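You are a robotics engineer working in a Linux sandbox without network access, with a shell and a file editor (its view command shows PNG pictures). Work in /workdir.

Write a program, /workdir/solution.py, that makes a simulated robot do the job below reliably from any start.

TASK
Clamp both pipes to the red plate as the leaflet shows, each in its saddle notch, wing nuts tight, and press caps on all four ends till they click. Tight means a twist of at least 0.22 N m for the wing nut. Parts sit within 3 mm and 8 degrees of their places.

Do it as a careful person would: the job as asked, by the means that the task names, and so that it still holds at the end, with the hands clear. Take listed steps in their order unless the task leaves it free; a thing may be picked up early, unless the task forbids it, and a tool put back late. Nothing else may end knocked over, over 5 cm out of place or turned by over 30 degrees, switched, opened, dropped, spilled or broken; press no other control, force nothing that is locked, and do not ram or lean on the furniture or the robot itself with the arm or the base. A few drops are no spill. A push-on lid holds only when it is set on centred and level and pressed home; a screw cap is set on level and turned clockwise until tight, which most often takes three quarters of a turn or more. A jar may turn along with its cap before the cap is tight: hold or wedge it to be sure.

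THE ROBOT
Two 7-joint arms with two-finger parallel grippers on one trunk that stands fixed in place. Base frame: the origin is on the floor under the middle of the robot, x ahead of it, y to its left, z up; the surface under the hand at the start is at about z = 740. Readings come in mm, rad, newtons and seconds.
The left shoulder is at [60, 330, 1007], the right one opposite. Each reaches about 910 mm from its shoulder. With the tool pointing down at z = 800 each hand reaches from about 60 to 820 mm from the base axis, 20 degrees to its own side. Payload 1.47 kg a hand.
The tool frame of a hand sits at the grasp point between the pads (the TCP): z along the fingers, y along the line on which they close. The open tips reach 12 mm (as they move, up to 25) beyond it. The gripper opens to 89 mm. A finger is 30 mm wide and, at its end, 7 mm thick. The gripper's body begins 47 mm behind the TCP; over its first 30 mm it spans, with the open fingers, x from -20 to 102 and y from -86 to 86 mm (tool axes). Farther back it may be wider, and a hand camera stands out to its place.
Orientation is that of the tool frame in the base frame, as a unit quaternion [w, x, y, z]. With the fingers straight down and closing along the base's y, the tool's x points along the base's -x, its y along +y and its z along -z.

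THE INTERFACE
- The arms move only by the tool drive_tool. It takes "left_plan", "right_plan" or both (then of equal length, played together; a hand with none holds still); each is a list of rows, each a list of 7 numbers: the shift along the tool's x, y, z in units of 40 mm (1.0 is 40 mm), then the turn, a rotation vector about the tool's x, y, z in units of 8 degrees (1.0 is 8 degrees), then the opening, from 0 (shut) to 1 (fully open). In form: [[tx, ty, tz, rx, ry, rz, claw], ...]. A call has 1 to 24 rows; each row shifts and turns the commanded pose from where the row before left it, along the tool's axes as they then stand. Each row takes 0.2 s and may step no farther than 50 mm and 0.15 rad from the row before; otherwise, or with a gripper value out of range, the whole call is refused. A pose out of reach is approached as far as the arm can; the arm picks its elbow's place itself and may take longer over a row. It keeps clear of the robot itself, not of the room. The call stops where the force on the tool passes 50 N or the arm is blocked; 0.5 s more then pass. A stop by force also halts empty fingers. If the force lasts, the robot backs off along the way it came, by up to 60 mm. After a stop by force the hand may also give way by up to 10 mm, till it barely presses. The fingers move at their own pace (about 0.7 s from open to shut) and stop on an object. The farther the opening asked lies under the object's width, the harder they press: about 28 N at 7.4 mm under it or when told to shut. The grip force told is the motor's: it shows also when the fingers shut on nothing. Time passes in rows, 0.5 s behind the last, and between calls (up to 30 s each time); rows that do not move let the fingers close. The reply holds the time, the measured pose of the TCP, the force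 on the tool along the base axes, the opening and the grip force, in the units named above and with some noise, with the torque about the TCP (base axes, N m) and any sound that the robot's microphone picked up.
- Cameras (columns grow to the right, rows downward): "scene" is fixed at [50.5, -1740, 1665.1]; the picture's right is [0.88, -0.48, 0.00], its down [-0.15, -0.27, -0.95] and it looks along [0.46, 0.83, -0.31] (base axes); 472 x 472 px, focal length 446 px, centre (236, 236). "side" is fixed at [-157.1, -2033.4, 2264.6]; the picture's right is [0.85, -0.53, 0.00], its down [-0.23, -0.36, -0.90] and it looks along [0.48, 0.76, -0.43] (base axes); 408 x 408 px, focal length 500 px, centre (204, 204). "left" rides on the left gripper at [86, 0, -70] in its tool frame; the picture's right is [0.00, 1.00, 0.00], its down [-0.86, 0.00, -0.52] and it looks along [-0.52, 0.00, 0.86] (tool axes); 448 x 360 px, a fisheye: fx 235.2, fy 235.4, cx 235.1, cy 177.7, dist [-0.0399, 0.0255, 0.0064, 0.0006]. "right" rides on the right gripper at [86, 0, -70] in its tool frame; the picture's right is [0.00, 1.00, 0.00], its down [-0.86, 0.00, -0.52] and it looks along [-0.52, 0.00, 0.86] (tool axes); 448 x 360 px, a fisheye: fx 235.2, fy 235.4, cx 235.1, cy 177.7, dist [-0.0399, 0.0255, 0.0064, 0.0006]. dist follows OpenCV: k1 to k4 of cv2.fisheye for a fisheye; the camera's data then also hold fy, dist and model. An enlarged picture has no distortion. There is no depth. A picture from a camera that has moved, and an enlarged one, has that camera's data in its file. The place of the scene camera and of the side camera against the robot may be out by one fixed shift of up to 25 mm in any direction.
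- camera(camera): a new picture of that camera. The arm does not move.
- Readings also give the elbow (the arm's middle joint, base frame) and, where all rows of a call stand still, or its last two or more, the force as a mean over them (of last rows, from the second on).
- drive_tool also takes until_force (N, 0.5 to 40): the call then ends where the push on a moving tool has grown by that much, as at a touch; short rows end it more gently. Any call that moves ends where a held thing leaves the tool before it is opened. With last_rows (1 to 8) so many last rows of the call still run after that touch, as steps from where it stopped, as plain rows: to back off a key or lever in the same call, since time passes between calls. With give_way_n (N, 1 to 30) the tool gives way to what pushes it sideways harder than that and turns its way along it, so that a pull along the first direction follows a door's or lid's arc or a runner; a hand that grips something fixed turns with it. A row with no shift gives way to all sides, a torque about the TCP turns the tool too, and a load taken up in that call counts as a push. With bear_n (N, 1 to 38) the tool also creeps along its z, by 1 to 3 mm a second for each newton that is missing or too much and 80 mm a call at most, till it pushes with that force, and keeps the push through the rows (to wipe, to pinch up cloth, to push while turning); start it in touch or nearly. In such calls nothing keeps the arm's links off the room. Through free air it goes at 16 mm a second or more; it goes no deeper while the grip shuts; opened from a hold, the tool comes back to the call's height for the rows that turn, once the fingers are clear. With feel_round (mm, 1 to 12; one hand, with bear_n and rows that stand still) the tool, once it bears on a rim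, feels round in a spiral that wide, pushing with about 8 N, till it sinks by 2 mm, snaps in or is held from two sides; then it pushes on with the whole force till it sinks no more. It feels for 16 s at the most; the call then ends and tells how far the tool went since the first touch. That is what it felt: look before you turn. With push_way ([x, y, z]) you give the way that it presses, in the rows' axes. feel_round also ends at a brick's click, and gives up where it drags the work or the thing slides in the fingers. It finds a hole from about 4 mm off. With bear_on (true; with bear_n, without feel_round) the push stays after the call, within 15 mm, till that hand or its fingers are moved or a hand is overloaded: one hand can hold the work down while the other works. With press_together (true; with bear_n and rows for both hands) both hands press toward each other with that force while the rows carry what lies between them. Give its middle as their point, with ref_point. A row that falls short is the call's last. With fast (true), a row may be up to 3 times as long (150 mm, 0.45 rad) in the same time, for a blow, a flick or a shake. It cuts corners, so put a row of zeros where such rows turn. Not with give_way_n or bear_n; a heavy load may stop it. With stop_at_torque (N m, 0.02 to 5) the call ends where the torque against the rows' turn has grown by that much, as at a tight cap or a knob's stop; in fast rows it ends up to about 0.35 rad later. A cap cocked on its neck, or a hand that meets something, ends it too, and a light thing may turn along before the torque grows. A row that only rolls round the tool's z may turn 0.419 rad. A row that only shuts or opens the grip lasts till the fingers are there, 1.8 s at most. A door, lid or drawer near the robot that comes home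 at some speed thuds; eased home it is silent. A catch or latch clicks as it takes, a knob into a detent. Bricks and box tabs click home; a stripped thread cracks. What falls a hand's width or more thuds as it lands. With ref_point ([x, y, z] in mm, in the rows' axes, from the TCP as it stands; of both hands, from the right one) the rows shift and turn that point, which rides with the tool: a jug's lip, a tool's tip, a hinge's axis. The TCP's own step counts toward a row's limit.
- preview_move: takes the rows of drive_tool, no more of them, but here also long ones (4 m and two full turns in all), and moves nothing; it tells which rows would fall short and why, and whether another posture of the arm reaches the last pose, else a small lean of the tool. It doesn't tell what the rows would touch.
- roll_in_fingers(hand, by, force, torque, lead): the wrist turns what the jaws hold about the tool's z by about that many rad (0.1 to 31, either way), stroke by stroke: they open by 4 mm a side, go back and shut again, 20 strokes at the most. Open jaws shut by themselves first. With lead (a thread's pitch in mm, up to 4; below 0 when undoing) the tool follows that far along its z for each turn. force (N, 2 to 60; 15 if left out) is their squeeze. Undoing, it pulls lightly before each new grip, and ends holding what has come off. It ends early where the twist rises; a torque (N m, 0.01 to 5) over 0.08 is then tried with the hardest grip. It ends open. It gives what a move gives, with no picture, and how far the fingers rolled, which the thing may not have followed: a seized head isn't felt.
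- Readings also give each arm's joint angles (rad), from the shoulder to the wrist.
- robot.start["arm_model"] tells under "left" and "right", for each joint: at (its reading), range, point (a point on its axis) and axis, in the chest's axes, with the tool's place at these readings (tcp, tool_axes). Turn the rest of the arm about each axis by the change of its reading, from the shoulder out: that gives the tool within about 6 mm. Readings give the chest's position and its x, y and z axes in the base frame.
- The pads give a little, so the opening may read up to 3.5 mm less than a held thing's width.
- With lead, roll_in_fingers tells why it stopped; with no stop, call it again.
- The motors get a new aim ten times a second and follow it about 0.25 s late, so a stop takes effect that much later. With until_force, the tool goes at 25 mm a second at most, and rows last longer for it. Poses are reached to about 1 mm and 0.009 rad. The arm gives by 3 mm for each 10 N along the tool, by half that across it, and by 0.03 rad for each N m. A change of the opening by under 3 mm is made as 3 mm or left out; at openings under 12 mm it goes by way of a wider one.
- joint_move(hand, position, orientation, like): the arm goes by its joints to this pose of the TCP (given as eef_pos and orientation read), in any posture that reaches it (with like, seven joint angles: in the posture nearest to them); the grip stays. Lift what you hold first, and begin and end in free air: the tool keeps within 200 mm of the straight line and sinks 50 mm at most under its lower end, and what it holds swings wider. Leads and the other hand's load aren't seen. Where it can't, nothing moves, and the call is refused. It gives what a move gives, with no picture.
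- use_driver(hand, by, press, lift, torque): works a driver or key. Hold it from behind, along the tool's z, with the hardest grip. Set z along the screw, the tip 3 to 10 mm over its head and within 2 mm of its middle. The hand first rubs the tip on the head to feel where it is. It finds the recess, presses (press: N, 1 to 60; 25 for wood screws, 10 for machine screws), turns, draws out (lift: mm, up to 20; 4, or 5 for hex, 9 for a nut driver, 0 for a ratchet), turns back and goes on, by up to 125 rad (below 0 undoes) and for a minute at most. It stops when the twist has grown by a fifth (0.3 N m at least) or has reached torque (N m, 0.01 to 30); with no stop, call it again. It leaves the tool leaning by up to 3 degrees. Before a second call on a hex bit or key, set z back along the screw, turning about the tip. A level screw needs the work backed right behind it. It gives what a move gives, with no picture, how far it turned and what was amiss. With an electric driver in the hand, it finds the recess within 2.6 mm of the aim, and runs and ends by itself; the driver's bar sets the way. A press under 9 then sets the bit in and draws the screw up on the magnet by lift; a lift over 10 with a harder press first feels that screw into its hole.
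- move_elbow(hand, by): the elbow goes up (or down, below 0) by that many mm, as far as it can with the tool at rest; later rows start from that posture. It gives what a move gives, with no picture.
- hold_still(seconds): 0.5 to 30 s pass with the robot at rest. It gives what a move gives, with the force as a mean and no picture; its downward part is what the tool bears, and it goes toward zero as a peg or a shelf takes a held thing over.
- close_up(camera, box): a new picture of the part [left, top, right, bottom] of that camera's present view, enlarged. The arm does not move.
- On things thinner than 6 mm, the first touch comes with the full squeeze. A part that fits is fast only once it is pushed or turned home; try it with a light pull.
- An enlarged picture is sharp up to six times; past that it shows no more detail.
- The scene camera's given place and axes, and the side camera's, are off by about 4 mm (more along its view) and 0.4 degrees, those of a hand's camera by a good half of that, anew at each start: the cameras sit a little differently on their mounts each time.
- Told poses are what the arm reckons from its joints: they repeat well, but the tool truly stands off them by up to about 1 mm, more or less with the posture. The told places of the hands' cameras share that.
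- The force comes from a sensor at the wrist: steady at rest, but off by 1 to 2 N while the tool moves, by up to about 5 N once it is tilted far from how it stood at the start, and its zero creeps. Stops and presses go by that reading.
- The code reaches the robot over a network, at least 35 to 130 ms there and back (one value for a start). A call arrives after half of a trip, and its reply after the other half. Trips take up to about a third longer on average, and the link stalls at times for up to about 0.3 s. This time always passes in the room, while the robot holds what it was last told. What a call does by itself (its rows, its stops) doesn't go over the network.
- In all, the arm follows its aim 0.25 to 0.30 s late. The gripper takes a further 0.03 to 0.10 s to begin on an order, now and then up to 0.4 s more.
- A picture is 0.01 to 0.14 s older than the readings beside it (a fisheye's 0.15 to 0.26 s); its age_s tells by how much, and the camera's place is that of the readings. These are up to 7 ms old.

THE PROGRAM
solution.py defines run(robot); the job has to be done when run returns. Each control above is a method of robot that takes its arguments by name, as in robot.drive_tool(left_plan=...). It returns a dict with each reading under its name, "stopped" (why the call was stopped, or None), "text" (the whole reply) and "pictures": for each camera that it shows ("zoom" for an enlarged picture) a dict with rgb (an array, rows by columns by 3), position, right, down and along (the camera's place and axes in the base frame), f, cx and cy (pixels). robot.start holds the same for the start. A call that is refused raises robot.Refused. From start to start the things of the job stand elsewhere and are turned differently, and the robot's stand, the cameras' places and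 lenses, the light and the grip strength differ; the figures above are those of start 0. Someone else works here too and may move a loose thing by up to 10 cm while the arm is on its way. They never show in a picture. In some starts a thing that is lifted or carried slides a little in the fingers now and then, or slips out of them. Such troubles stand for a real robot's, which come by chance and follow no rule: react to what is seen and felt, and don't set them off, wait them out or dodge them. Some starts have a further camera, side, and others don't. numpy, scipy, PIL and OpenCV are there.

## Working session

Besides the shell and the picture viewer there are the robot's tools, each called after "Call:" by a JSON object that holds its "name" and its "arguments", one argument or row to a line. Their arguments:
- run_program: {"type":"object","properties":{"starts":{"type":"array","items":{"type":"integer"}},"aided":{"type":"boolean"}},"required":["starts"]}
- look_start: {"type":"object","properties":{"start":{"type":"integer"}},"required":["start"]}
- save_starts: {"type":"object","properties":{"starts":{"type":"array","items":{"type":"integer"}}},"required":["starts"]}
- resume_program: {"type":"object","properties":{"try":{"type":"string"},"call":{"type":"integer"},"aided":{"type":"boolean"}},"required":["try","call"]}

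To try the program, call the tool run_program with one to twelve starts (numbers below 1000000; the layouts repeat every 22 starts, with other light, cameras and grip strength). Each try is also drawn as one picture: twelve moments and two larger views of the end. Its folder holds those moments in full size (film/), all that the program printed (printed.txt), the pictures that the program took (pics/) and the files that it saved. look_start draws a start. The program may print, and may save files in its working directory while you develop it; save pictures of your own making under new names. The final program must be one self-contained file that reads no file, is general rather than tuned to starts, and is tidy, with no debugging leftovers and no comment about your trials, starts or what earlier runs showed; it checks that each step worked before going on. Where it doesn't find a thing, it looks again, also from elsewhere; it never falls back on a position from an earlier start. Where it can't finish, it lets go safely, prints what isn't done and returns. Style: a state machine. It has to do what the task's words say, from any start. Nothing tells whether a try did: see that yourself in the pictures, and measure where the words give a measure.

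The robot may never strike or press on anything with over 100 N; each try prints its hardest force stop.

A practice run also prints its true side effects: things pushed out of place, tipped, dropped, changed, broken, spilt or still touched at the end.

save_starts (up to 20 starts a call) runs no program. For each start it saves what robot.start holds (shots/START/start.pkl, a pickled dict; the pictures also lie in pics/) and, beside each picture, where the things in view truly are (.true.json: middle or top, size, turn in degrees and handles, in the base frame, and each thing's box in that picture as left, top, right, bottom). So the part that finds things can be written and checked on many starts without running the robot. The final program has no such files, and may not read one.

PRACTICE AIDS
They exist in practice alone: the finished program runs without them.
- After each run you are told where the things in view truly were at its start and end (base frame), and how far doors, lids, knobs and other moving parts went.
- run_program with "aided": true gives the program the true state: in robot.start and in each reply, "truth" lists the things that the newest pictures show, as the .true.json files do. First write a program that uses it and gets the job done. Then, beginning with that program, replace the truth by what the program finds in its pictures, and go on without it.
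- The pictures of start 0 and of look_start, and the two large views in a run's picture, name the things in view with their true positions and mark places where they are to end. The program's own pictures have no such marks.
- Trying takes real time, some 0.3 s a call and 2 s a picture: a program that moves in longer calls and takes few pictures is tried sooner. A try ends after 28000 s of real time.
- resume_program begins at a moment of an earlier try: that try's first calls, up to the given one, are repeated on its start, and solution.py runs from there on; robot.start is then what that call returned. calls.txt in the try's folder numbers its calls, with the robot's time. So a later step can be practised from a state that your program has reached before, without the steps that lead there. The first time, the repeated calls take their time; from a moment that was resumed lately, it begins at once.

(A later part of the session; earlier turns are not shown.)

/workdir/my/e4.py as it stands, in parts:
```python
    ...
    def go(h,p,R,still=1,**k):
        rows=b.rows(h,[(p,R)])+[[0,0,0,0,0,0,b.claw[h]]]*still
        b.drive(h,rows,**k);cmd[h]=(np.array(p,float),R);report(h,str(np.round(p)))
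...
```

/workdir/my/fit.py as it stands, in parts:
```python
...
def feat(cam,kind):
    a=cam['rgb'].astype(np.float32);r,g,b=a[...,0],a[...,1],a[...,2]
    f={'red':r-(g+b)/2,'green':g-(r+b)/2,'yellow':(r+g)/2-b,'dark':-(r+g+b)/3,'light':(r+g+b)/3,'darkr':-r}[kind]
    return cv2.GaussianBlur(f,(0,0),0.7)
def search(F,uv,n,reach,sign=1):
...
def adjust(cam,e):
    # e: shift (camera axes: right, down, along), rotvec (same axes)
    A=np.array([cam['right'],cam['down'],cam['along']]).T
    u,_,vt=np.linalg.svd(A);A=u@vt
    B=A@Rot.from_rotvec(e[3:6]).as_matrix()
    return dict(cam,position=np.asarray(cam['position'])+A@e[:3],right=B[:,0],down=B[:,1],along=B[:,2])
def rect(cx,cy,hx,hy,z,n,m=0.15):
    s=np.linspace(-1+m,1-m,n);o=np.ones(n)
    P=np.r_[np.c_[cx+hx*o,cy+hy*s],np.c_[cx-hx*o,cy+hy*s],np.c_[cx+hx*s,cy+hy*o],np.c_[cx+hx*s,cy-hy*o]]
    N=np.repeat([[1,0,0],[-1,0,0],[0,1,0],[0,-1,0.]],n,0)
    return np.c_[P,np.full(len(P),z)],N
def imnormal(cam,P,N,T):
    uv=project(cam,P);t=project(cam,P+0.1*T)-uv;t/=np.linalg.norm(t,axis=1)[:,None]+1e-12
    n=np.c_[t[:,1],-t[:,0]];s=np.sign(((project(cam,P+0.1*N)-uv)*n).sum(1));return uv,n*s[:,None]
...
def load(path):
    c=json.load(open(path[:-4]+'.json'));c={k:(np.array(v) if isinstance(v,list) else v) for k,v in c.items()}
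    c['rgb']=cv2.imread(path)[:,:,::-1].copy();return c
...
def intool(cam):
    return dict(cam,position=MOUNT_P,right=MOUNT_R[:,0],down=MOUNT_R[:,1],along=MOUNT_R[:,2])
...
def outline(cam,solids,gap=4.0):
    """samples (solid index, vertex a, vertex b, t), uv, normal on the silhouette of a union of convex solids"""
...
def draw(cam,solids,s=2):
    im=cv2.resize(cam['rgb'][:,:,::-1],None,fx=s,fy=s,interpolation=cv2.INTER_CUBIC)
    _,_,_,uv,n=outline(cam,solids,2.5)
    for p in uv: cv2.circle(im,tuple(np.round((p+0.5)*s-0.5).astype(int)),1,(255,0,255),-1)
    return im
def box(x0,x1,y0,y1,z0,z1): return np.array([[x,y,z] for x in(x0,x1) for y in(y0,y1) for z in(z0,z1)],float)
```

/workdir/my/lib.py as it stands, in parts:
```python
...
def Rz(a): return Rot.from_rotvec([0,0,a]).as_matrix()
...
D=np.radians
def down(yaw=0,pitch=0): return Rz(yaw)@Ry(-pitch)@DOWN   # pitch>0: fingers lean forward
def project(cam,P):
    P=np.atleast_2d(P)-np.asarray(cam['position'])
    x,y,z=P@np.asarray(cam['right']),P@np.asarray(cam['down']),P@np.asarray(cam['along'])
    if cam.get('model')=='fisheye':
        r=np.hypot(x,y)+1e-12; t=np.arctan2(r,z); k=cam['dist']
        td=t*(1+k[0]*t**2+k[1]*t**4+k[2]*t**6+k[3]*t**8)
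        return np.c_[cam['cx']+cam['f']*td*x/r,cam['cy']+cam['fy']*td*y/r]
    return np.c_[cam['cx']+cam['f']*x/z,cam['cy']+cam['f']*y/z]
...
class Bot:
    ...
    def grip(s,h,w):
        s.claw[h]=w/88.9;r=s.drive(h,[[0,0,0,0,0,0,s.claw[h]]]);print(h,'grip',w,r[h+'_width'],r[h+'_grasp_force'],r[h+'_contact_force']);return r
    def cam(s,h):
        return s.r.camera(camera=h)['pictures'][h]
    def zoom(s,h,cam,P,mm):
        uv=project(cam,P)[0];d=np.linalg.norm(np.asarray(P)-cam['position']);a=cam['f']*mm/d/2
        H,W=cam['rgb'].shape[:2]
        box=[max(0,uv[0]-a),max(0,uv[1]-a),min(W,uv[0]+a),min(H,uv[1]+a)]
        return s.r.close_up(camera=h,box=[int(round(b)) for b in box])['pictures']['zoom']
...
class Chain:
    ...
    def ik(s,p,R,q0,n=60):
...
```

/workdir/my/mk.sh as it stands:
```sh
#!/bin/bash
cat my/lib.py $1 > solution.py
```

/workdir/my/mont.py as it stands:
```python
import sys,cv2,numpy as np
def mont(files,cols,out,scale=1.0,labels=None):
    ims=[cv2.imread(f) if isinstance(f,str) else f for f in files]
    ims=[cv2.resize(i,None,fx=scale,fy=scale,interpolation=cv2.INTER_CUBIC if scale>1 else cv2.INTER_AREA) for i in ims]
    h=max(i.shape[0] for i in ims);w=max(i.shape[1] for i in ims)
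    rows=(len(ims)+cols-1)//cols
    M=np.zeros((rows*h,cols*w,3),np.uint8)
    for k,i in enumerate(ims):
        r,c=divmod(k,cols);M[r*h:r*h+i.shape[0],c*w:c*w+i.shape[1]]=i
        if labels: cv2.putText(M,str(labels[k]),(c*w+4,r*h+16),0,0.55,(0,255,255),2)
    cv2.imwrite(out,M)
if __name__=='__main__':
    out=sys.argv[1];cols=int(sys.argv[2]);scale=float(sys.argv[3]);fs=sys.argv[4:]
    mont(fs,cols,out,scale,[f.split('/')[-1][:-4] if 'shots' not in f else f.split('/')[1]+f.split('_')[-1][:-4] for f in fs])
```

```bash
cd /workdir; cat > my/e5.py <<'E'
def run(robot):
    b=Bot(robot);out=[]
    C={h:Chain(robot.start,h) for h in('left','right')}
    def rec(name,h,z): out.append((name,h,z,None,{k:v for k,v in b.s.items() if k not in('pictures','text')}))
    def home(h,sg):
        R=down(D(sg*180));p=np.array([430,sg*330,980.])
        q,e=C[h].ik(p,R,[0,0,0,1.9,0,1.2,0]);quat=Rot.from_matrix(R).as_quat()
        b.s=robot.joint_move(hand=h,position=p.tolist(),orientation=[quat[3],*quat[:3]],like=q.tolist())
    home('right',-1);home('left',1)
    for h,sg in (('right',-1),('left',1)):
        for p,yaw,pi in (((600,0,950),180,0),((520,0,950),180,0),((600,80,950),180,0),((600,-80,950),180,0),((600,0,1050),180,0),((580,0,900),180,0),((600,0,950),270,0),((600,0,950),180,0),((600,0,950),90,0),((600,0,950),0,0),((520,0,920),0,20),((600,0,950),90,0),((600,0,950),180,0)):
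            b.go(h,p,down(D(sg*yaw),D(pi)));b.s=robot.hold_still(seconds=0.5)
            c=b.cam(h);rec('fish',h,c);rec('plate',h,b.zoom(h,c,[605,0,765],300))
            if pi or (yaw==180 and p==(580,0,900)):
                for y in (85,-85):rec('pad',h,b.zoom(h,c,[560,y,775],100))
        b.go(h,[620,sg*520,900],down(D(sg*180)))
        for w in (88.9,75,60,45,30,15,0):
            b.grip(h,w); b.s=robot.hold_still(seconds=0.5)
            a=int(25+w*1.1)
            rec('fing',h,robot.close_up(camera=h,box=[235-a,190,235+a,310] if a>60 else [175,190,295,310])['pictures']['zoom'])
        b.grip(h,88.9);home(h,sg)
    pickle.dump(out,open('cal.pkl','wb'))
E
my/mk.sh my/e5.py
```

```text
(no output)
```

Call:
{"name": "run_program", "arguments": {
  "starts": [0,1,5]
}}

```text
start 0: the program ran to its end; ended at 145 s after 162 calls; force stops 0; side effects: none; picture: runs/008_start0/film.png
truly, at the start (base frame, mm): 
truly, at the end (base frame, mm): 
  -0.16  0.4 ] F [-0.1, 0.0, 0.0] w 88.9
right go [600.   0. 950.] err [ 0.  -0.1  0.2] rot [ 0.    0.11 -0.11] F [-0.1, 0.0, 0.3] w 88.9
right go [520.   0. 920.] err [-0.4  0.3  0.1] rot [ 0.17 -0.04  0.38] F [0.2, 0.0, 0.3] w 88.9
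right go [600.   0. 950.] err [-0.8  0.6  0. ] rot [-0.24 -0.08 -0.16] F [0.1, 0.1, -0.1] w 88.9
right go [600.   0. 950.] err [-0.1  0.  -0.2] rot [ 0.23 -0.11 -0.23] F [-0.2, 0.0, -0.1] w 88.9
right go [ 620. -520.  900.] err [0.2 0.3 1.1] rot [-0.    0.11  0.11] F [-0.1, 0.0, 0.3] w 88.9
right grip 88.9 88.9 0.0 [-0.1, 0.0, -0.1]
right grip 75 74.9 0.1 [0.0, 0.3, 0.0]
right grip 60 59.8 0.0 [0.0, 0.1, 0.1]
right grip 45 44.8 0.1 [-0.2, 0.1, 0.2]
right grip 30 30.1 0.1 [0.0, 0.2, 0.1]
right grip 15 14.7 0.0 [-0.1, 0.1, 0.2]
right grip 0 0.0 22.3 [-0.2, 0.1, 0.1]
right grip 88.9 88.9 0.1 [-0.2, 0.1, 0.0]
left go [600.   0. 950.] err [ 0.3  0.8 -0.5] rot [ 0.    0.11 -0.11] F [0.5, 0.1, 0.4] w 88.9
left go [520.   0. 950.] err [-0.2  0.8  0.5] rot [0.11 0.11 0.46] F [0.5, 0.2, -0.1] w 88.9
left go [600.  80. 950.] err [ 0.6  0.8 -0.2] rot [-0.   -0.23  0.11] F [0.1, 0.1, -0.3] w 88.9
left go [600. -80. 950.] err [-0.5  0.3  0.8] rot [-0.23  0.23 -0.11] F [0.1, -0.2, 0.2] w 88.9
left go [ 600.    0. 1050.] err [ 0.8 -0.3 -1.3] rot [ 0.34 -0.   -0.11] F [0.0, -0.1, 0.1] w 88.9
left go [580.   0. 900.] err [-0.4 -0.8  0.7] rot [ 0.23 -0.23  0.  ] F [0.0, -0.1, 0.4] w 88.9
left go [600.   0. 950.] err [0.2 0.7 0.7] rot [-0.32 -0.16  0.16] F [0.2, 0.5, 0.0] w 88.9
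left go [600.   0. 950.] err [ 0.  -0.3  0.2] rot [-0.11  0.11  0.11] F [0.1, -0.1, -0.2] w 88.9
left go [600.   0. 950.] err [-0.6 -0.9  0.9] rot [-0.   -0.16 -0.16] F [0.2, 0.1, 0.2] w 88.9
left go [600.   0. 950.] err [ 0.6  1.  -0.3] rot [0.23 0.   0.11] F [0.3, 0.2, 0.2] w 88.9
left go [520.   0. 920.] err [-0.2  0.1 -1.3] rot [ 0.02  0.08 -0.11] F [0.2, 0.0, -0.1] w 88.9
left go [600.   0. 950.] err [ 0.7 -0.  -0.2] rot [ 0.    0.   -0.32] F [0.0, -0.3, -0.1] w 88.9
left go [600.   0. 950.] err [-1.  -0.6  0.3] rot [-0.23  0.    0.34] F [0.4, 0.0, -0.2] w 88.9
left go [620. 520. 900.] err [0.3 0.7 1. ] rot [ 0.11 -0.23  0.11] F [0.3, -0.5, 0.2] w 88.9
left grip 88.9 88.9 0.0 [0.2, -0.1, -0.3]
left grip 75 74.9 0.0 [0.3, -0.2, -0.3]
left grip 60 59.8 0.2 [0.3, -0.2, 0.0]
left grip 45 44.8 0.0 [0.1, -0.1, -0.2]
left grip 30 30.1 0.0 [0.3, 0.0, -0.2]
left grip 15 14.7 0.1 [0.3, 0.0, -0.1]
left grip 0 0.0 22.4 [0.3, -0.1, -0.2]
left grip 88.9 88.9 0.0 [0.1, -0.1, -0.1]

start 1: the program ran to its end; ended at 140 s after 162 calls; force stops 0; side effects: none; picture: runs/008_start1/film.png
truly, at the start (base frame, mm): 
truly, at the end (base frame, mm): 
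  0.08] F [0.1, -0.3, -0.3] w 88.8
right go [600.   0. 950.] err [-0.1  0.1  0.2] rot [-0.34  0.23  0.11] F [0.3, -0.5, -0.3] w 88.8
right go [520.   0. 920.] err [ 0.6 -0.6  0.1] rot [ 0.04 -0.04 -0.23] F [-0.6, -0.2, 0.1] w 88.8
right go [600.   0. 950.] err [-0.5  0.7  0.7] rot [-0.    0.16 -0.16] F [-0.1, -0.5, -0.2] w 88.8
right go [600.   0. 950.] err [-0.4  0.2 -0.4] rot [ 0.   -0.34 -0.  ] F [0.2, -0.4, -0.1] w 88.8
right go [ 620. -520.  900.] err [-0.3  0.  -0.3] rot [0.34 0.11 0.11] F [0.4, 0.2, 0.3] w 88.8
right grip 88.9 88.8 0.0 [0.1, -0.5, -0.3]
right grip 75 74.9 0.0 [0.1, -0.4, -0.4]
right grip 60 60.0 0.0 [-0.1, -0.4, -0.2]
right grip 45 44.8 0.1 [-0.1, -0.3, -0.1]
right grip 30 30.1 0.1 [0.0, -0.3, -0.2]
right grip 15 14.7 0.0 [0.1, -0.3, 0.1]
right grip 0 0.0 22.4 [0.0, -0.5, -0.2]
right grip 88.9 88.8 0.1 [0.1, -0.4, -0.4]
left go [600.   0. 950.] err [ 0.9  0.6 -0.3] rot [ 0.34 -0.    0.11] F [0.0, 0.7, -0.1] w 88.8
left go [520.   0. 950.] err [0.6 0.5 0.1] rot [ 0.23 -0.23  0.11] F [0.3, 0.1, 0.0] w 88.8
left go [600.  80. 950.] err [ 0.5 -0.4 -1.1] rot [-0.23  0.23  0.  ] F [-0.4, 0.0, -0.1] w 88.8
left go [600. -80. 950.] err [0.5 0.7 1. ] rot [-0.11  0.11  0.11] F [0.4, 0.6, -0.4] w 88.8
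left go [ 600.    0. 1050.] err [-0.5 -0.7 -0.6] rot [-0.11  0.   -0.34] F [0.0, 0.0, 0.0] w 88.8
left go [580.   0. 900.] err [ 0.6 -0.   1.3] rot [0.   0.   0.11] F [-0.4, 0.2, 0.0] w 88.8
left go [600.   0. 950.] err [-0.2 -0.3  0.8] rot [-0.   -0.16 -0.16] F [0.1, 0.0, 0.1] w 88.8
left go [600.   0. 950.] err [ 0.   0.1 -0.9] rot [ 0.23 -0.11 -0.23] F [-0.5, 0.2, -0.5] w 88.8
left go [600.   0. 950.] err [-0.4 -0.6  0.8] rot [0.08 0.08 0.  ] F [-0.3, 0.1, -0.5] w 88.8
left go [600.   0. 950.] err [-0.1 -0.4 -0.7] rot [0.23 0.11 0.  ] F [-0.2, 0.2, -0.4] w 88.8
left go [520.   0. 920.] err [-0.2  0.8 -0.3] rot [-0.23 -0.04 -0.04] F [-0.4, 0.3, -0.7] w 88.8
left go [600.   0. 950.] err [0.4 0.3 0.1] rot [ 0.16  0.16 -0.16] F [0.1, 0.2, -0.3] w 88.8
left go [600.   0. 950.] err [0.4 1.5 0.6] rot [-0.   -0.23  0.46] F [0.0, -0.1, -0.3] w 88.8
left go [620. 520. 900.] err [ 1.7 -1.3 -0.5] rot [-0.23 -0.23 -0.23] F [0.1, -0.2, 0.1] w 88.8
left grip 88.9 88.8 0.1 [0.1, 0.3, -0.1]
left grip 75 74.9 0.1 [0.0, 0.1, -0.5]
left grip 60 60.0 0.1 [0.3, 0.1, -0.4]
left grip 45 44.8 0.0 [0.3, 0.0, -0.2]
left grip 30 30.1 0.1 [0.0, 0.2, -0.6]
left grip 15 14.7 0.0 [0.5, 0.2, -0.4]
left grip 0 0.0 22.1 [0.2, 0.1, -0.5]
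left grip 88.9 88.8 0.1 [0.2, 0.2, -0.4]

start 5: the program ran to its end; ended at 147 s after 162 calls; force stops 0; side effects: none; picture: runs/008_start5/film.png
truly, at the start (base frame, mm): 
truly, at the end (base frame, mm): 
, 0.2, -0.5] w 88.8
right go [600.   0. 950.] err [ 0.5 -0.5 -0.2] rot [-0.11  0.11  0.34] F [0.0, 0.5, -0.3] w 88.8
right go [520.   0. 920.] err [-0.6  0.3 -0.3] rot [-0.09  0.08 -0.13] F [-0.7, -0.4, -0.5] w 88.8
right go [600.   0. 950.] err [ 0.1  0.5 -0.1] rot [ 0.24 -0.08  0.32] F [0.1, 0.2, 0.3] w 88.8
right go [600.   0. 950.] err [ 0.2 -0.2  0.5] rot [ 0.23  0.   -0.  ] F [-0.2, 0.0, -0.3] w 88.8
right go [ 620. -520.  900.] err [-2.   1.5  0. ] rot [-0.34 -0.11 -0.34] F [-0.1, 0.0, -0.3] w 88.8
right grip 88.9 88.8 0.1 [-0.1, 0.0, -0.5]
right grip 75 74.8 0.1 [0.1, 0.0, -0.5]
right grip 60 60.0 0.1 [-0.1, -0.2, -0.6]
right grip 45 44.8 0.0 [-0.1, 0.1, -0.5]
right grip 30 30.0 0.0 [-0.1, 0.0, -0.6]
right grip 15 14.8 0.1 [-0.1, 0.2, -0.4]
right grip 0 0.0 18.0 [-0.1, -0.1, -0.4]
right grip 88.9 88.4 0.1 [-0.2, -0.1, -0.5]
left go [600.   0. 950.] err [2.1 1.  0.6] rot [0.11 0.11 0.11] F [0.0, 0.1, 0.2] w 88.8
left go [520.   0. 950.] err [ 0.7 -0.4  0.4] rot [-0.11  0.    0.11] F [-0.3, 0.1, 0.0] w 88.8
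left go [600.  80. 950.] err [-0.6 -0.9  0.4] rot [-0.11  0.11  0.  ] F [-0.2, -0.1, 0.2] w 88.8
left go [600. -80. 950.] err [ 0.  -0.7 -0.5] rot [0.   0.11 0.  ] F [-0.2, -0.3, -0.3] w 88.8
left go [ 600.    0. 1050.] err [-0.1 -0.6 -1.5] rot [0.   0.   0.11] F [-0.2, 0.0, -0.1] w 88.8
left go [580.   0. 900.] err [0.1 1.2 1.2] rot [-0.11 -0.11 -0.46] F [0.0, -0.1, -0.1] w 88.8
left go [600.   0. 950.] err [0.6 0.1 0.5] rot [ 0.08 -0.24  0.32] F [-0.1, -0.3, -0.4] w 88.8
left go [600.   0. 950.] err [0.8 0.3 0.3] rot [-0.23  0.34 -0.11] F [0.2, 0.2, -0.4] w 88.8
left go [600.   0. 950.] err [0.9 0.  0. ] rot [-0.   -0.16  0.08] F [0.0, 0.0, -0.3] w 88.8
left go [600.   0. 950.] err [-0.7 -0.5  0.9] rot [-0.11  0.11 -0.57] F [0.0, 0.1, -0.2] w 88.8
left go [520.   0. 920.] err [ 0.4 -0.   0.1] rot [ 0.02 -0.17 -0.11] F [0.1, -0.2, -0.2] w 88.8
left go [600.   0. 950.] err [-0.3 -0.   0. ] rot [-0.16  0.32  0.16] F [-0.2, -0.2, -0.3] w 88.8
left go [600.   0. 950.] err [-0.2  0.3  0.4] rot [-0.11  0.11  0.11] F [0.0, -0.1, -0.3] w 88.8
left go [620. 520. 900.] err [-1.8 -0.1  1.8] rot [0.   0.   0.23] F [0.3, -0.3, -0.3] w 88.8
left grip 88.9 88.8 0.0 [0.0, -0.2, -0.2]
left grip 75 74.8 0.0 [-0.1, -0.2, -0.3]
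left grip 60 60.0 0.1 [0.0, -0.3, -0.1]
left grip 45 44.8 0.0 [0.0, -0.2, -0.2]
left grip 30 30.0 0.0 [0.0, -0.2, -0.2]
left grip 15 14.8 0.1 [-0.1, -0.2, -0.3]
left grip 0 0.0 18.0 [0.0, -0.2, -0.2]
left grip 88.9 88.8 0.1 [-0.1, 0.0, -0.2]
```

```bash
cd /workdir; ls runs; python3 - <<'E'
import sys,pickle;sys.path.insert(0,'my')
from fit import *
v=pickle.load(open(sorted(glob.glob('runs/*start0/cal.pkl'))[-1],'rb'))
f=[x for x in v if x[0]=='fing' and x[1]=='left']
mont([np.clip(x[2]['rgb'][:,:,::-1]*2.0,0,255).astype(np.uint8) for x in f],4,'my/a.png',1,[f"{x[1]} {x[4][x[1]+'_width']} f{x[2]['f']}" for x in f])
E
```

```text
001_start0
003_start0
004_start0
005_start0
006_start0
007_start0
008_start0
008_start1
008_start5
```

View /workdir/my/a.png

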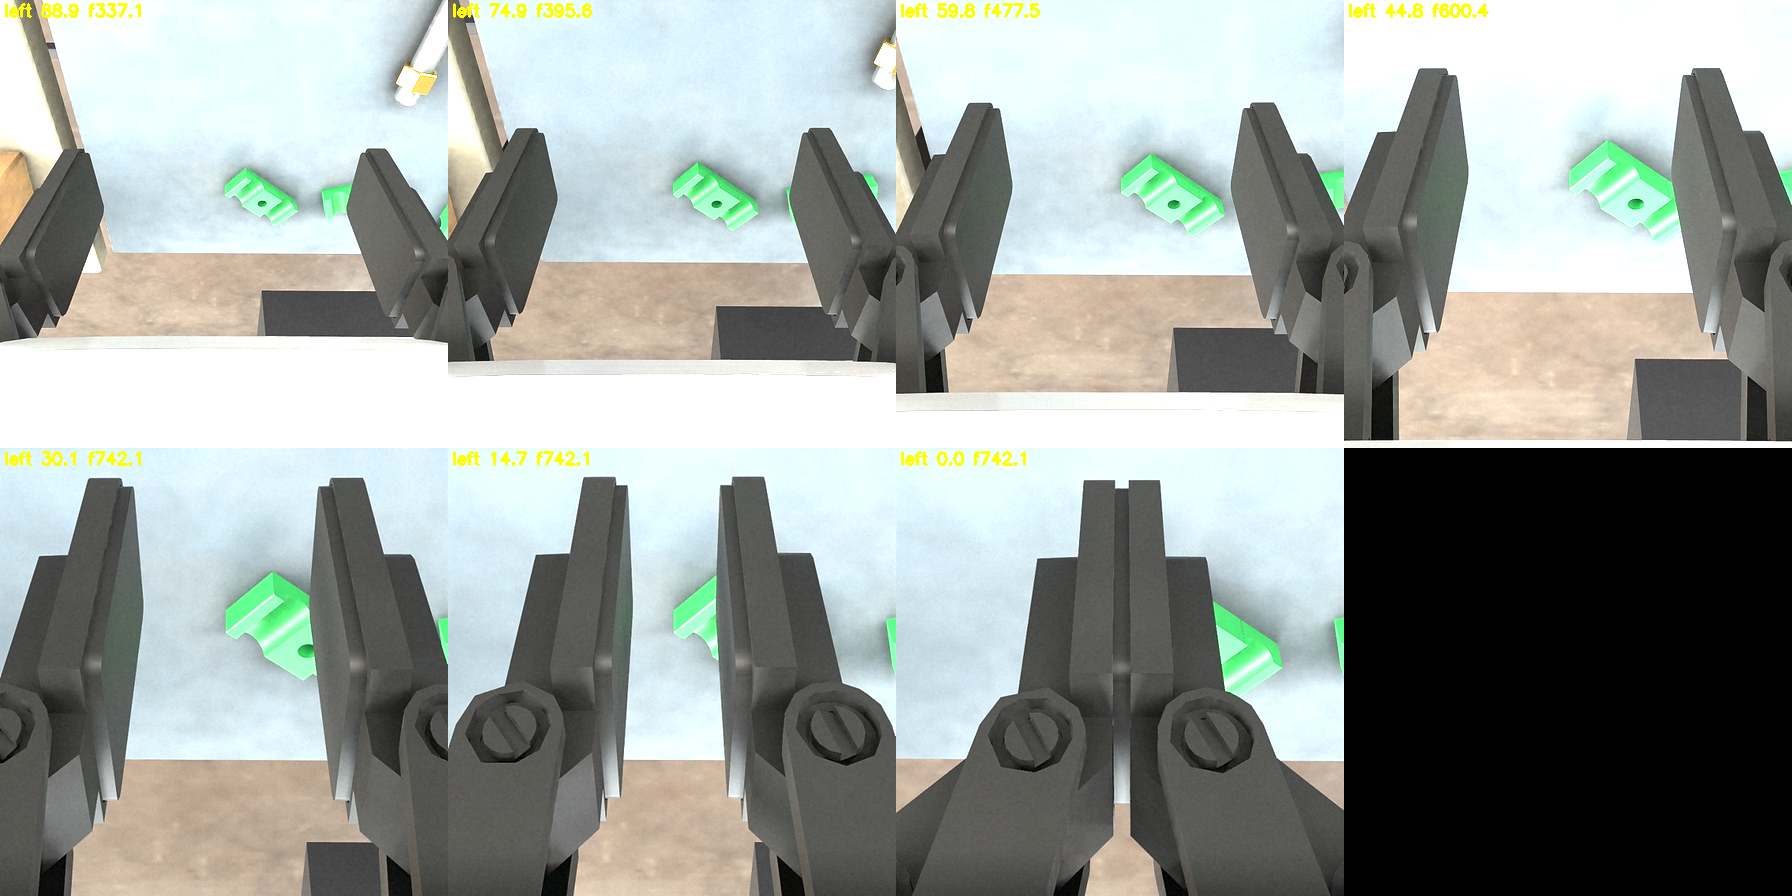

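```bash
cd /workdir/my; cat >> fit.py <<'E'
def ortho(cam,z,x0,x1,y0,y1,s):
    X,Y=np.meshgrid(np.arange(x0,x1,s),np.arange(y0,y1,s),indexing='ij')
    uv=project(cam,np.c_[X.ravel(),Y.ravel(),np.full(X.size,z)]).astype(np.float32).reshape(*X.shape,2)
    return cv2.remap(cam['rgb'],uv[...,0],uv[...,1],cv2.INTER_CUBIC)
E
cat > cal3.py <<'E'
from fit import *
from scipy.sparse import lil_matrix
S=[0,1,5];V=[];x0=[87.4,135,6,-47.2,85,16.5,35.3,2.6,-57,8.3,38.3,0,0];NG=13
for k,s in enumerate(S):
    v=pickle.load(open(f'/workdir/runs/008_start{s}/cal.pkl','rb'))
    for j,h in enumerate(('right','left')):
        c=[x[2] for x in v if x[0]=='fish' and x[1]==h][0]
        o=ortho(c,766,400,800,-250,250,1).astype(int);m=((o[...,0]-o[...,1]>60)&(o[...,0]>1.8*o[...,1])).astype(np.uint8)
        n,l,st,_=cv2.connectedComponentsWithStats(m);pts=np.argwhere(l==1+st[1:,4].argmax()).astype(np.float32)
        (cx,cy),(a,b),ang=cv2.minAreaRect(pts)
        if a>b: ang-=90;a,b=b,a
        print(s,h,cx+400,cy-250,a,b,ang)
        x0+=[cx+400,cy-250,766,D(ang),0,0,0,0,0,0]
        V+=[(2*k+j,x[2]) for x in v if x[0] in('plate','pad') and x[1]==h]
x=np.array(x0,float)
def model(g,p,cam):
    R=Rz(p[3]);c=R.T@(cam['position']-p[:3])
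    P,N=rect(0,0,g[0],g[1],0,16);vis=((c-P)*N).sum(1)>0;P[vis,2]=-g[2];S=[np.ones(len(P))];Ps=[P];Ns=[N]
    for a in ((g[3],g[4],g[5],g[6],g[7]),(g[3],-g[4],g[5],g[6],g[7]),(g[8],0,g[9],g[10],0.1)):
        P,N=rect(*a,8,0.3);Ps.append(P);Ns.append(N);S.append(-np.ones(len(P)))
    P=np.vstack(Ps)@R.T+p[:3];N=np.vstack(Ns)@R.T;return P,N,np.concatenate(S)
def get(x,i):
    k,cam=V[i];p=x[NG+10*k:NG+10*k+10];cam=adjust(dict(cam,cx=cam['cx']+x[11],cy=cam['cy']+x[12]),p[4:]);return cam,model(x,p,cam)
F=[feat(a[1],'red') for a in V]
for it,reach in enumerate((9,6,4,3)):
    obs=[]
    for i in range(len(V)):
        cam,(P,N,Sg)=get(x,i);uv,n=imnormal(cam,P,N,np.cross(N,[0,0,1]))
        d,g=search(F[i],uv,n*Sg[:,None],reach*max(1,cam['f']/500));ok=g>20;obs.append((uv+n*(Sg*d)[:,None],n,ok))
    def res(x,per=False):
        o=[]
        for i,(m,n,ok) in enumerate(obs):
            cam,(P,_,_)=get(x,i);o.append(((project(cam,P)-m)*n).sum(1)[ok]*min(1,400/cam['f']))
        return o if per else np.concatenate(o)
    sp=lil_matrix((sum(o[2].sum() for o in obs),len(x)));a=0
    for i,o in enumerate(obs):
        n=o[2].sum();sp[a:a+n,:NG]=1;k=V[i][0];sp[a:a+n,NG+10*k:NG+10*k+10]=1;a+=n
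    from scipy.optimize._numdiff import approx_derivative,group_columns
    gr=group_columns(sp)
    r=least_squares(res,x,jac=lambda x:approx_derivative(res,x,method='2-point',abs_step=1e-5,sparsity=(sp,gr)).toarray(),loss='soft_l1',f_scale=0.4,x_scale='jac',max_nfev=12);x=r.x
    print('med',np.median(np.abs(r.fun)),x[:NG])
for k in range(6):
    p=x[NG+10*k:NG+10*k+10];print(S[k//2],p[:3],np.degrees(p[3]).round(2),p[4:7],np.degrees(p[7:]))
np.save('cal3.npy',x)
for i,(m,n,ok) in enumerate(obs):
    if ok.sum()<100 or V[i][0]>2: continue
    def r1(p):
        y=x.copy();k=V[i][0];y[NG+10*k:NG+10*k+4]+=p;cam,(P,_,_)=get(y,i);return ((project(cam,P)-m)*n).sum(1)[ok]
    p=least_squares(r1,np.zeros(4),loss='soft_l1',f_scale=0.3,x_scale=[1,1,1,.01]);print(V[i][0],V[i][1]['position'],p.x[:3],round(np.degrees(p.x[3]),2),round(np.median(np.abs(p.fun)),2))
E
time python3 cal3.py
```

```text
0 right 608.4999847412109 1.999969482421875 172.99996948242188 265.99993896484375 -0.0
0 left 608.4999847412109 0.499969482421875 172.99996948242188 266.99993896484375 0.0
1 right 559.9999694824219 -47.500030517578125 173.99996948242188 266.99993896484375 -0.0
1 left 558.0 -47.5 174.0 269.0 0.0
5 right 611.9999847412109 48.49993896484375 175.99996948242188 270.99993896484375 0.0
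5 left 605.9999847412109 50.49993896484375 173.99996948242188 266.99993896484375 0.0
med 0.2377517295727329 [ 87.39 134.79   5.17 -47.19  84.94  16.67  35.45   2.68 -57.17   8.43  38.37  -0.1   -0.35]
med 0.18968329878121035 [ 87.64 135.14   6.38 -47.16  85.12  16.69  35.54   2.75 -57.17   8.44  38.45  -0.21  -0.36]
med 0.19503540490782068 [ 87.63 135.12   6.39 -47.15  85.11  16.69  35.54   2.74 -57.17   8.43  38.44  -0.22  -0.36]
med 0.19451238781949215 [ 87.63 135.12   6.39 -47.15  85.11  16.69  35.54   2.74 -57.17   8.44  38.44  -0.22  -0.36]
0 [606.42   1.27 767.57] 0.2 [-0.05  3.19 -4.56] [-0.05  0.03 -0.22]
0 [607.17   0.92 767.94] 0.11 [ 0.14  0.6  -5.01] [-0.3  -0.23  0.03]
1 [557.71 -48.99 763.56] 0.03 [-1.15 -1.62  0.56] [-0.23  0.25  0.08]
1 [556.47 -50.04 766.05] 0.03 [ 0.61  0.2  -0.81] [-0.08  0.13 -0.02]
5 [607.62  49.64 767.02] 0.1 [-1.99  2.97  2.62] [-0.04  0.09 -0.02]
5 [608.66  49.77 767.6 ] 0.01 [ 0.73 -0.78 -4.74] [ 0.18 -0.1   0.12]
0 [ 685.     0.  1018.5] [-0.17  0.06  0.1 ] 0.01 0.1
0 [ 606.3   -0.1 1019.3] [-0.16 -0.06 -0.1 ] -0.01 0.11
0 [ 684.8   81.1 1020.1] [ 0.01 -0.11  0.05] -0.01 0.11
0 [ 686.1  -78.3 1020. ] [-0.06  0.03 -0.16] -0.02 0.12
0 [ 685.3   -0.6 1119.2] [ 0.09  0.07 -0.04] -0.02 0.09
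0 [665.3   0.7 970.4] [0.07 0.2  0.18] -0.03 0.1
0 [ 601.   -85.1 1019.3] [-0.21  0.18  0.04] -0.03 0.14
0 [ 685.5   -0.7 1019.3] [ 0.31 -0.1  -0.16] -0.0 0.11
0 [ 599.6   86.5 1020.5] [-0.11  0.02  0.14] 0.02 0.13
0 [ 514.6    0.6 1020.3] [-0.12  0.03  0.44] -0.01 0.12
0 [415.6  -0.5 956.7] [-0.3  -0.16  0.21] 0.02 0.17
0 [ 599.6   86.6 1019.9] [0.44 0.06 0.41] 0.01 0.12
0 [ 685.5   -0.3 1019.9] [ 0.13 -0.12 -0.19] 0.02 0.09
1 [ 685.5    1.3 1019.4] [-0.17 -0.03  0.34] -0.01 0.1
1 [ 606.2    0.6 1021.3] [ 0.08 -0.03 -0.09] -0.03 0.08
1 [ 685.    80.6 1021.9] [-0.03  0.09  0.08] -0.0 0.12
1 [ 685.2  -79.3 1021. ] [-0.11 -0.   -0.02] -0.02 0.1
1 [ 686.1   -0.2 1120. ] [ 0.09 -0.04 -0.23] -0.01 0.1
1 [664.5  -0.5 970.8] [-0.   -0.07  0.1 ] 0.01 0.08
1 [ 599.5   87.5 1020.7] [-0.02  0.27 -0.24] -0.0 0.21
1 [ 685.9    1.5 1021.6] [ 0.19  0.02 -0.08] 0.0 0.12
1 [ 598.9  -85.3 1021.7] [0.1  0.1  0.09] -0.02 0.23
1 [ 514.6    1.4 1020.5] [ 0.01  0.1  -0.14] -0.01 0.13
1 [415.3   1.  956.1] [-0.2  -0.11  0.22] 0.05 0.14
1 [ 599.7  -84.9 1020.8] [0.02 0.07 0.  ] -0.02 0.22
1 [ 684.3    0.8 1021.3] [-0.11 -0.14  0.01] 0.01 0.09
2 [ 686.5   -0.6 1020.2] [-0.45 -0.14 -0.35] 0.02 0.14
2 [ 605.4    2.8 1018.8] [0.05 0.2  0.15] -0.05 0.11
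2 [ 685.4   78.1 1020.4] [-0.12  0.26  0.11] -0.01 0.16
2 [ 684.4  -79.6 1019.6] [-0.16 -0.28 -0.31] -0.04 0.2
2 [ 684.9    0.3 1118.6] [ 0.08  0.19 -0.11] -0.0 0.14
2 [665.5   0.7 970. ] [ 0.01 -0.13  0.23] -0.02 0.2
2 [ 599.4  -85.5 1019.9] [ 0.65 -0.12 -0.02] 0.05 0.15
2 [ 684.8    0.3 1020.6] [-0.33 -0.18 -0.3 ] -0.05 0.18
2 [ 599.4   85.8 1020.5] [ 0.1  -0.01  0.09] 0.01 0.15
2 [ 514.1    0.8 1020.4] [-0.09  0.12 -0.33] 0.05 0.25
2 [415.5   0.7 956.2] [-0.19  0.1   0.53] 0.02 0.2
2 [ 599.4   86.1 1020.6] [-0.13  0.19  0.07] -0.03 0.18
2 [ 684.3    0.4 1019.6] [-0.37 -0.23 -0.36] -0.05 0.17
real	0m24.405s
user	0m28.126s
sys	0m0.429s
```

```bash
cd /workdir/my; cat > cal4.py <<'E'
from fit import *
from scipy.sparse import lil_matrix
from scipy.optimize._numdiff import approx_derivative,group_columns
S=[0,1,5];V=[];W=[]
for k,s in enumerate(S):
    v=pickle.load(open(f'/workdir/runs/008_start{s}/cal.pkl','rb'))
    for j,h in enumerate(('right','left')):
        V+=[(2*k+j,x[2]) for x in v if x[0] in('plate','pad') and x[1]==h]
        W+=[(2*k+j,intool(x[2]),x[4][h+'_width']) for x in v if x[0]=='fing' and x[1]==h]
x=np.load('cal3.npy');NG=13;NF=len(x)
# finger: hx, pad t, total t, tip, pad hx, pad back, block hx, block t, block back, x off, y off
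x=np.r_[x,16,1.5,7.5,25,15,1,9,14,9,0,0]
def fingers(g,w):
    tip=g[3]-55+np.sqrt(55**2-(w/2-8.985)**2);o=[]
    for s in(1,-1):
        for b in (box(-g[0],g[0],w/2+g[1],w/2+g[2],tip-37,tip),box(-g[4],g[4],w/2,w/2+g[1],tip-36,tip-g[5]),box(-g[6],g[6],w/2+g[1],w/2+g[7],tip-37,tip-g[8])):
            o.append(b*[1,s,1]+[g[9],g[10],0])
    return o
exec(open('cal3.py').read().split('x=np.array(x0,float)')[1].split('F=[feat')[0])
def getf(x,i):
    k,cam,w=W[i];p=x[NG+10*k:NG+10*k+10];cam=adjust(dict(cam,cx=cam['cx']+x[11],cy=cam['cy']+x[12]),p[4:]);return cam,fingers(x[NF:],w)
F=[feat(a[1],'red') for a in V];G=[feat(a[1],'dark') for a in W]
for it,reach in enumerate((9,6,4,3,2)):
    obs=[];ob2=[]
    for i in range(len(V)):
        cam,(P,N,Sg)=get(x,i);uv,n=imnormal(cam,P,N,np.cross(N,[0,0,1]))
        d,g=search(F[i],uv,n*Sg[:,None],3*max(1,cam['f']/500));ok=g>20;obs.append((uv+n*(Sg*d)[:,None],n,ok))
    for i in range(len(W)):
        cam,so=getf(x,i);A,B,T,uv,n=outline(cam,so,5);d,g=search(G[i],uv,n,reach*2);Vv=np.vstack(so);P=Vv[A]*(1-T[:,None])+Vv[B]*T[:,None]
        ok=(g>10)&(P[:,2]>Vv[:,2].max()-27);ob2.append((A[ok],B[ok],T[ok][:,None],(uv+n*d[:,None])[ok],n[ok]))
    def res(x):
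        o=[]
        for i,(m,n,ok) in enumerate(obs):
            cam,(P,_,_)=get(x,i);o.append(((project(cam,P)-m)*n).sum(1)[ok]*min(1,400/cam['f'])*0.5)
        for i,(A,B,T,m,n) in enumerate(ob2):
            cam,so=getf(x,i);Vv=np.vstack(so);o.append(((project(cam,Vv[A]*(1-T)+Vv[B]*T)-m)*n).sum(1))
        return np.concatenate(o)
    sp=lil_matrix((sum(o[2].sum() for o in obs)+sum(len(o[0]) for o in ob2),len(x)));a=0
    for i,o in enumerate(obs):
        n=o[2].sum();sp[a:a+n,:NG]=1;k=V[i][0];sp[a:a+n,NG+10*k:NG+10*k+10]=1;a+=n
    a0=a
    for i,o in enumerate(ob2):
        n=len(o[0]);sp[a:a+n,11:NG]=1;sp[a:a+n,NF:]=1;k=W[i][0];sp[a:a+n,NG+10*k:NG+10*k+10]=1;a+=n
    gr=group_columns(sp)
    r=least_squares(res,x,jac=lambda x:approx_derivative(res,x,method='2-point',abs_step=1e-5,sparsity=(sp,gr)).toarray(),loss='soft_l1',f_scale=0.4,x_scale='jac',max_nfev=10);x=r.x
    print('med',np.median(np.abs(r.fun[:a0])),np.median(np.abs(r.fun[a0:])),x[:NG],x[NF:])
for k in range(6):
    p=x[NG+10*k:NG+10*k+10];print(S[k//2],p[:3],np.degrees(p[3]).round(2),p[4:7],np.degrees(p[7:]))
np.save('cal4.npy',x)
mont([draw(*getf(x,i),1) for i in (7,9,11,13,14,16,18,20,28,30,32,34)],4,'a.png')
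E
time python3 cal4.py
```

```text
med 0.12996005897406096 0.7501658363023274 [ 87.62 135.09   6.41 -47.12  85.11  16.68  35.52   2.71 -57.14   8.44  38.43  -0.19  -0.39] [15.59  1.68  7.32 24.21 14.04  1.3   8.51 13.88 10.52 -0.18  0.01]
med 0.11343396479436062 0.4486433575593335 [ 87.51 134.93   5.99 -47.07  84.99  16.64  35.47   2.79 -57.09   8.41  38.37  -0.14  -0.46] [15.58  1.73  7.2  23.67 13.96  0.06  8.59 13.76 10.4  -0.11 -0.01]
med 0.10519049451165209 0.36848376835133567 [ 87.62 135.13   6.04 -47.13  85.1   16.67  35.51   2.84 -57.16   8.43  38.45  -0.2   -0.23] [16.74  1.33  6.8  21.42 13.9  -1.53  8.9  13.66  9.18 -0.02  0.01]
med 0.10905075182839416 0.3729331350404754 [ 87.62 135.12   6.03 -47.12  85.1   16.67  35.51   2.84 -57.16   8.43  38.44  -0.18  -0.22] [16.81  1.14  6.78 21.37 13.89 -1.59  8.91 13.67  9.11 -0.05  0.02]
med 0.10938185536010037 0.38418929963642573 [ 87.62 135.12   6.03 -47.12  85.1   16.67  35.51   2.84 -57.16   8.43  38.44  -0.18  -0.26] [16.77  1.03  6.79 21.45 13.89 -1.55  8.86 13.69  9.1  -0.03  0.01]
0 [606.45   1.27 766.87] 0.14 [ 0.22  2.57 -4.03] [-0.11 -0.03 -0.19]
0 [607.24   0.89 767.14] 0.03 [ 0.39  0.67 -4.15] [-0.21 -0.28  0.09]
1 [557.5  -48.89 765.11] -0.05 [-0.21 -0.48 -0.95] [-0.22  0.07  0.11]
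1 [556.31 -50.02 767.13] -0.05 [ 0.62  0.86 -1.81] [-0.1   0.12  0.06]
5 [607.88  49.61 765.55] -0.09 [-1.95  1.98  3.84] [-0.08  0.02  0.17]
5 [608.64  49.77 767.32] 0.02 [ 0.04 -1.18 -4.7 ] [0.11 0.02 0.16]
real	0m36.450s
user	0m41.135s
sys	0m0.546s
```

View /workdir/my/a.png

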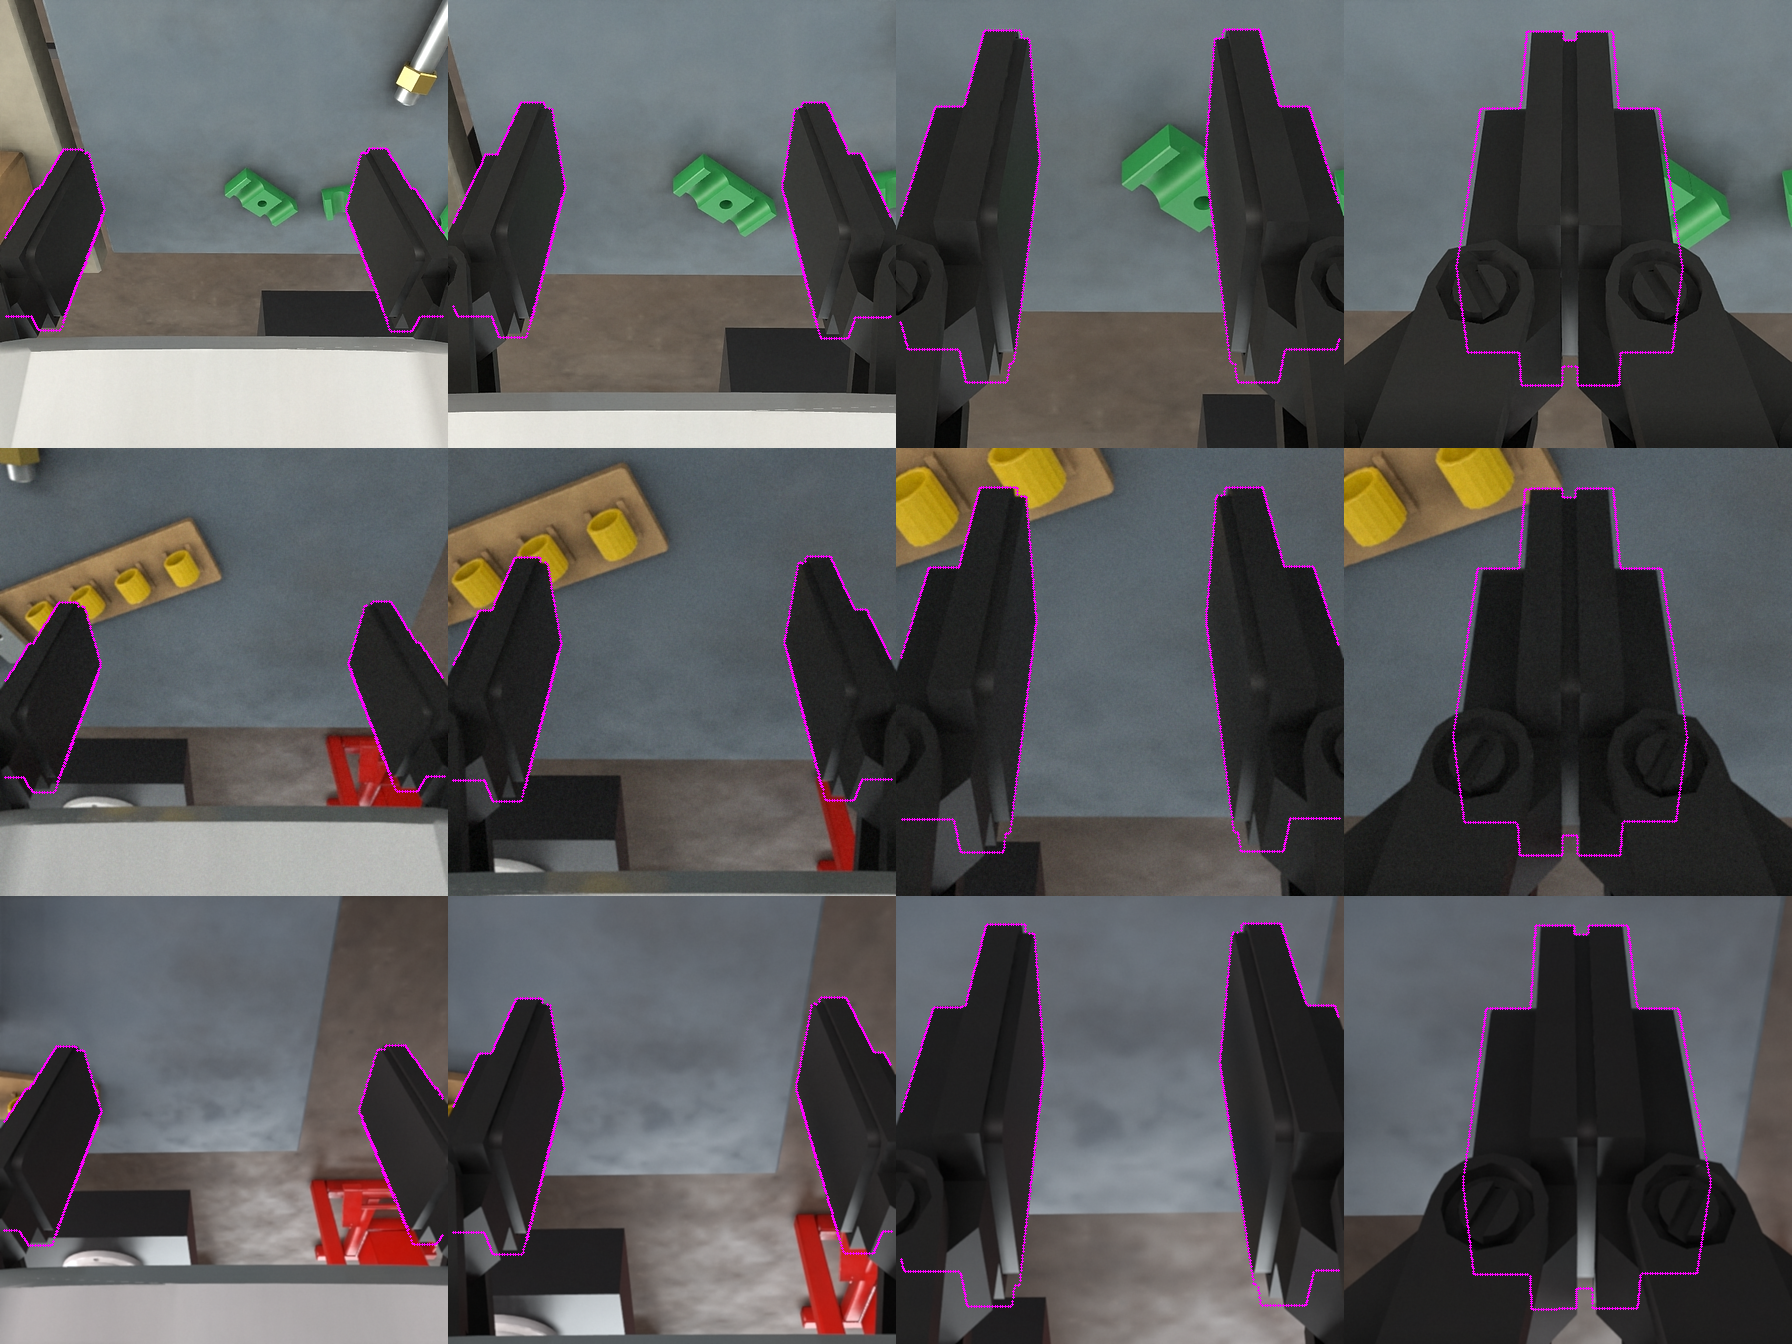

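```bash
cd /workdir/my; sed -i "s/if x\[0\]=='fing' and x\[1\]==h\]/if x[0]=='fing' and x[1]==h and x[4][h+'_width']>5]/; s/enumerate((9,6,4,3,2))/enumerate((6,4,3,2,2))/; s/for i in (7,9,11,13,14,16,18,20,28,30,32,34)/for i in (6,8,10,11,12,14,16,17,24,26,28,29)/; s/x=np.r_\[x,16,1.5,7.5,25,15,1,9,14,9,0,0\]/x=np.r_[x,15.5,1.7,7,24,14,0.2,8.6,13.7,10,0,0]/" cal4.py; time python3 cal4.py
```

```text
med 0.1119109255945348 0.35690995890243743 [ 87.56 135.02   5.96 -47.1   85.04  16.66  35.49   2.83 -57.13   8.42  38.4   -0.15  -0.45] [15.82  1.67  7.15 23.08 14.13 -0.51  8.23 13.95  9.61  0.01 -0.04]
med 0.10881440258912695 0.31588970105443326 [ 87.63 135.12   6.02 -47.13  85.09  16.67  35.51   2.84 -57.16   8.42  38.44  -0.18  -0.46] [16.15  1.6   7.08 22.41 13.92 -0.71  8.02 14.1   9.   -0.07  0.01]
med 0.10942723600336869 0.31507856219649455 [ 87.63 135.12   6.04 -47.13  85.09  16.67  35.51   2.85 -57.17   8.43  38.44  -0.18  -0.4 ] [16.3   1.39  7.03 22.2  13.91 -0.88  8.07 14.09  8.88 -0.12  0.01]
med 0.11017217648242486 0.31259677961124 [ 87.63 135.12   6.03 -47.13  85.09  16.67  35.51   2.85 -57.16   8.43  38.44  -0.19  -0.37] [16.42  1.13  7.   22.06 13.89 -1.02  8.12 14.08  8.76 -0.14 -0.  ]
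med 0.11030682014844695 0.3199531610184779 [ 87.63 135.12   6.04 -47.13  85.09  16.67  35.51   2.84 -57.16   8.43  38.44  -0.18  -0.41] [16.4   0.96  7.   22.09 13.9  -1.01  8.09 14.09  8.75 -0.13  0.01]
0 [606.45   1.27 766.85] 0.15 [ 0.2   2.67 -3.95] [-0.06 -0.02 -0.19]
0 [607.24   0.89 767.12] 0.03 [ 0.39  0.74 -4.08] [-0.16 -0.28  0.09]
1 [557.52 -48.9  765.06] -0.03 [-0.26 -0.42 -0.84] [-0.17  0.08  0.09]
1 [556.29 -49.99 767.06] -0.07 [ 0.68  0.94 -1.7 ] [-0.05  0.1   0.07]
5 [607.88  49.61 765.53] -0.08 [-1.99  2.04  3.91] [-0.04  0.04  0.16]
5 [608.64  49.78 767.33] 0.02 [ 0.03 -1.16 -4.67] [0.14 0.02 0.16]
real	0m35.560s
user	0m40.131s
sys	0m0.520s
```

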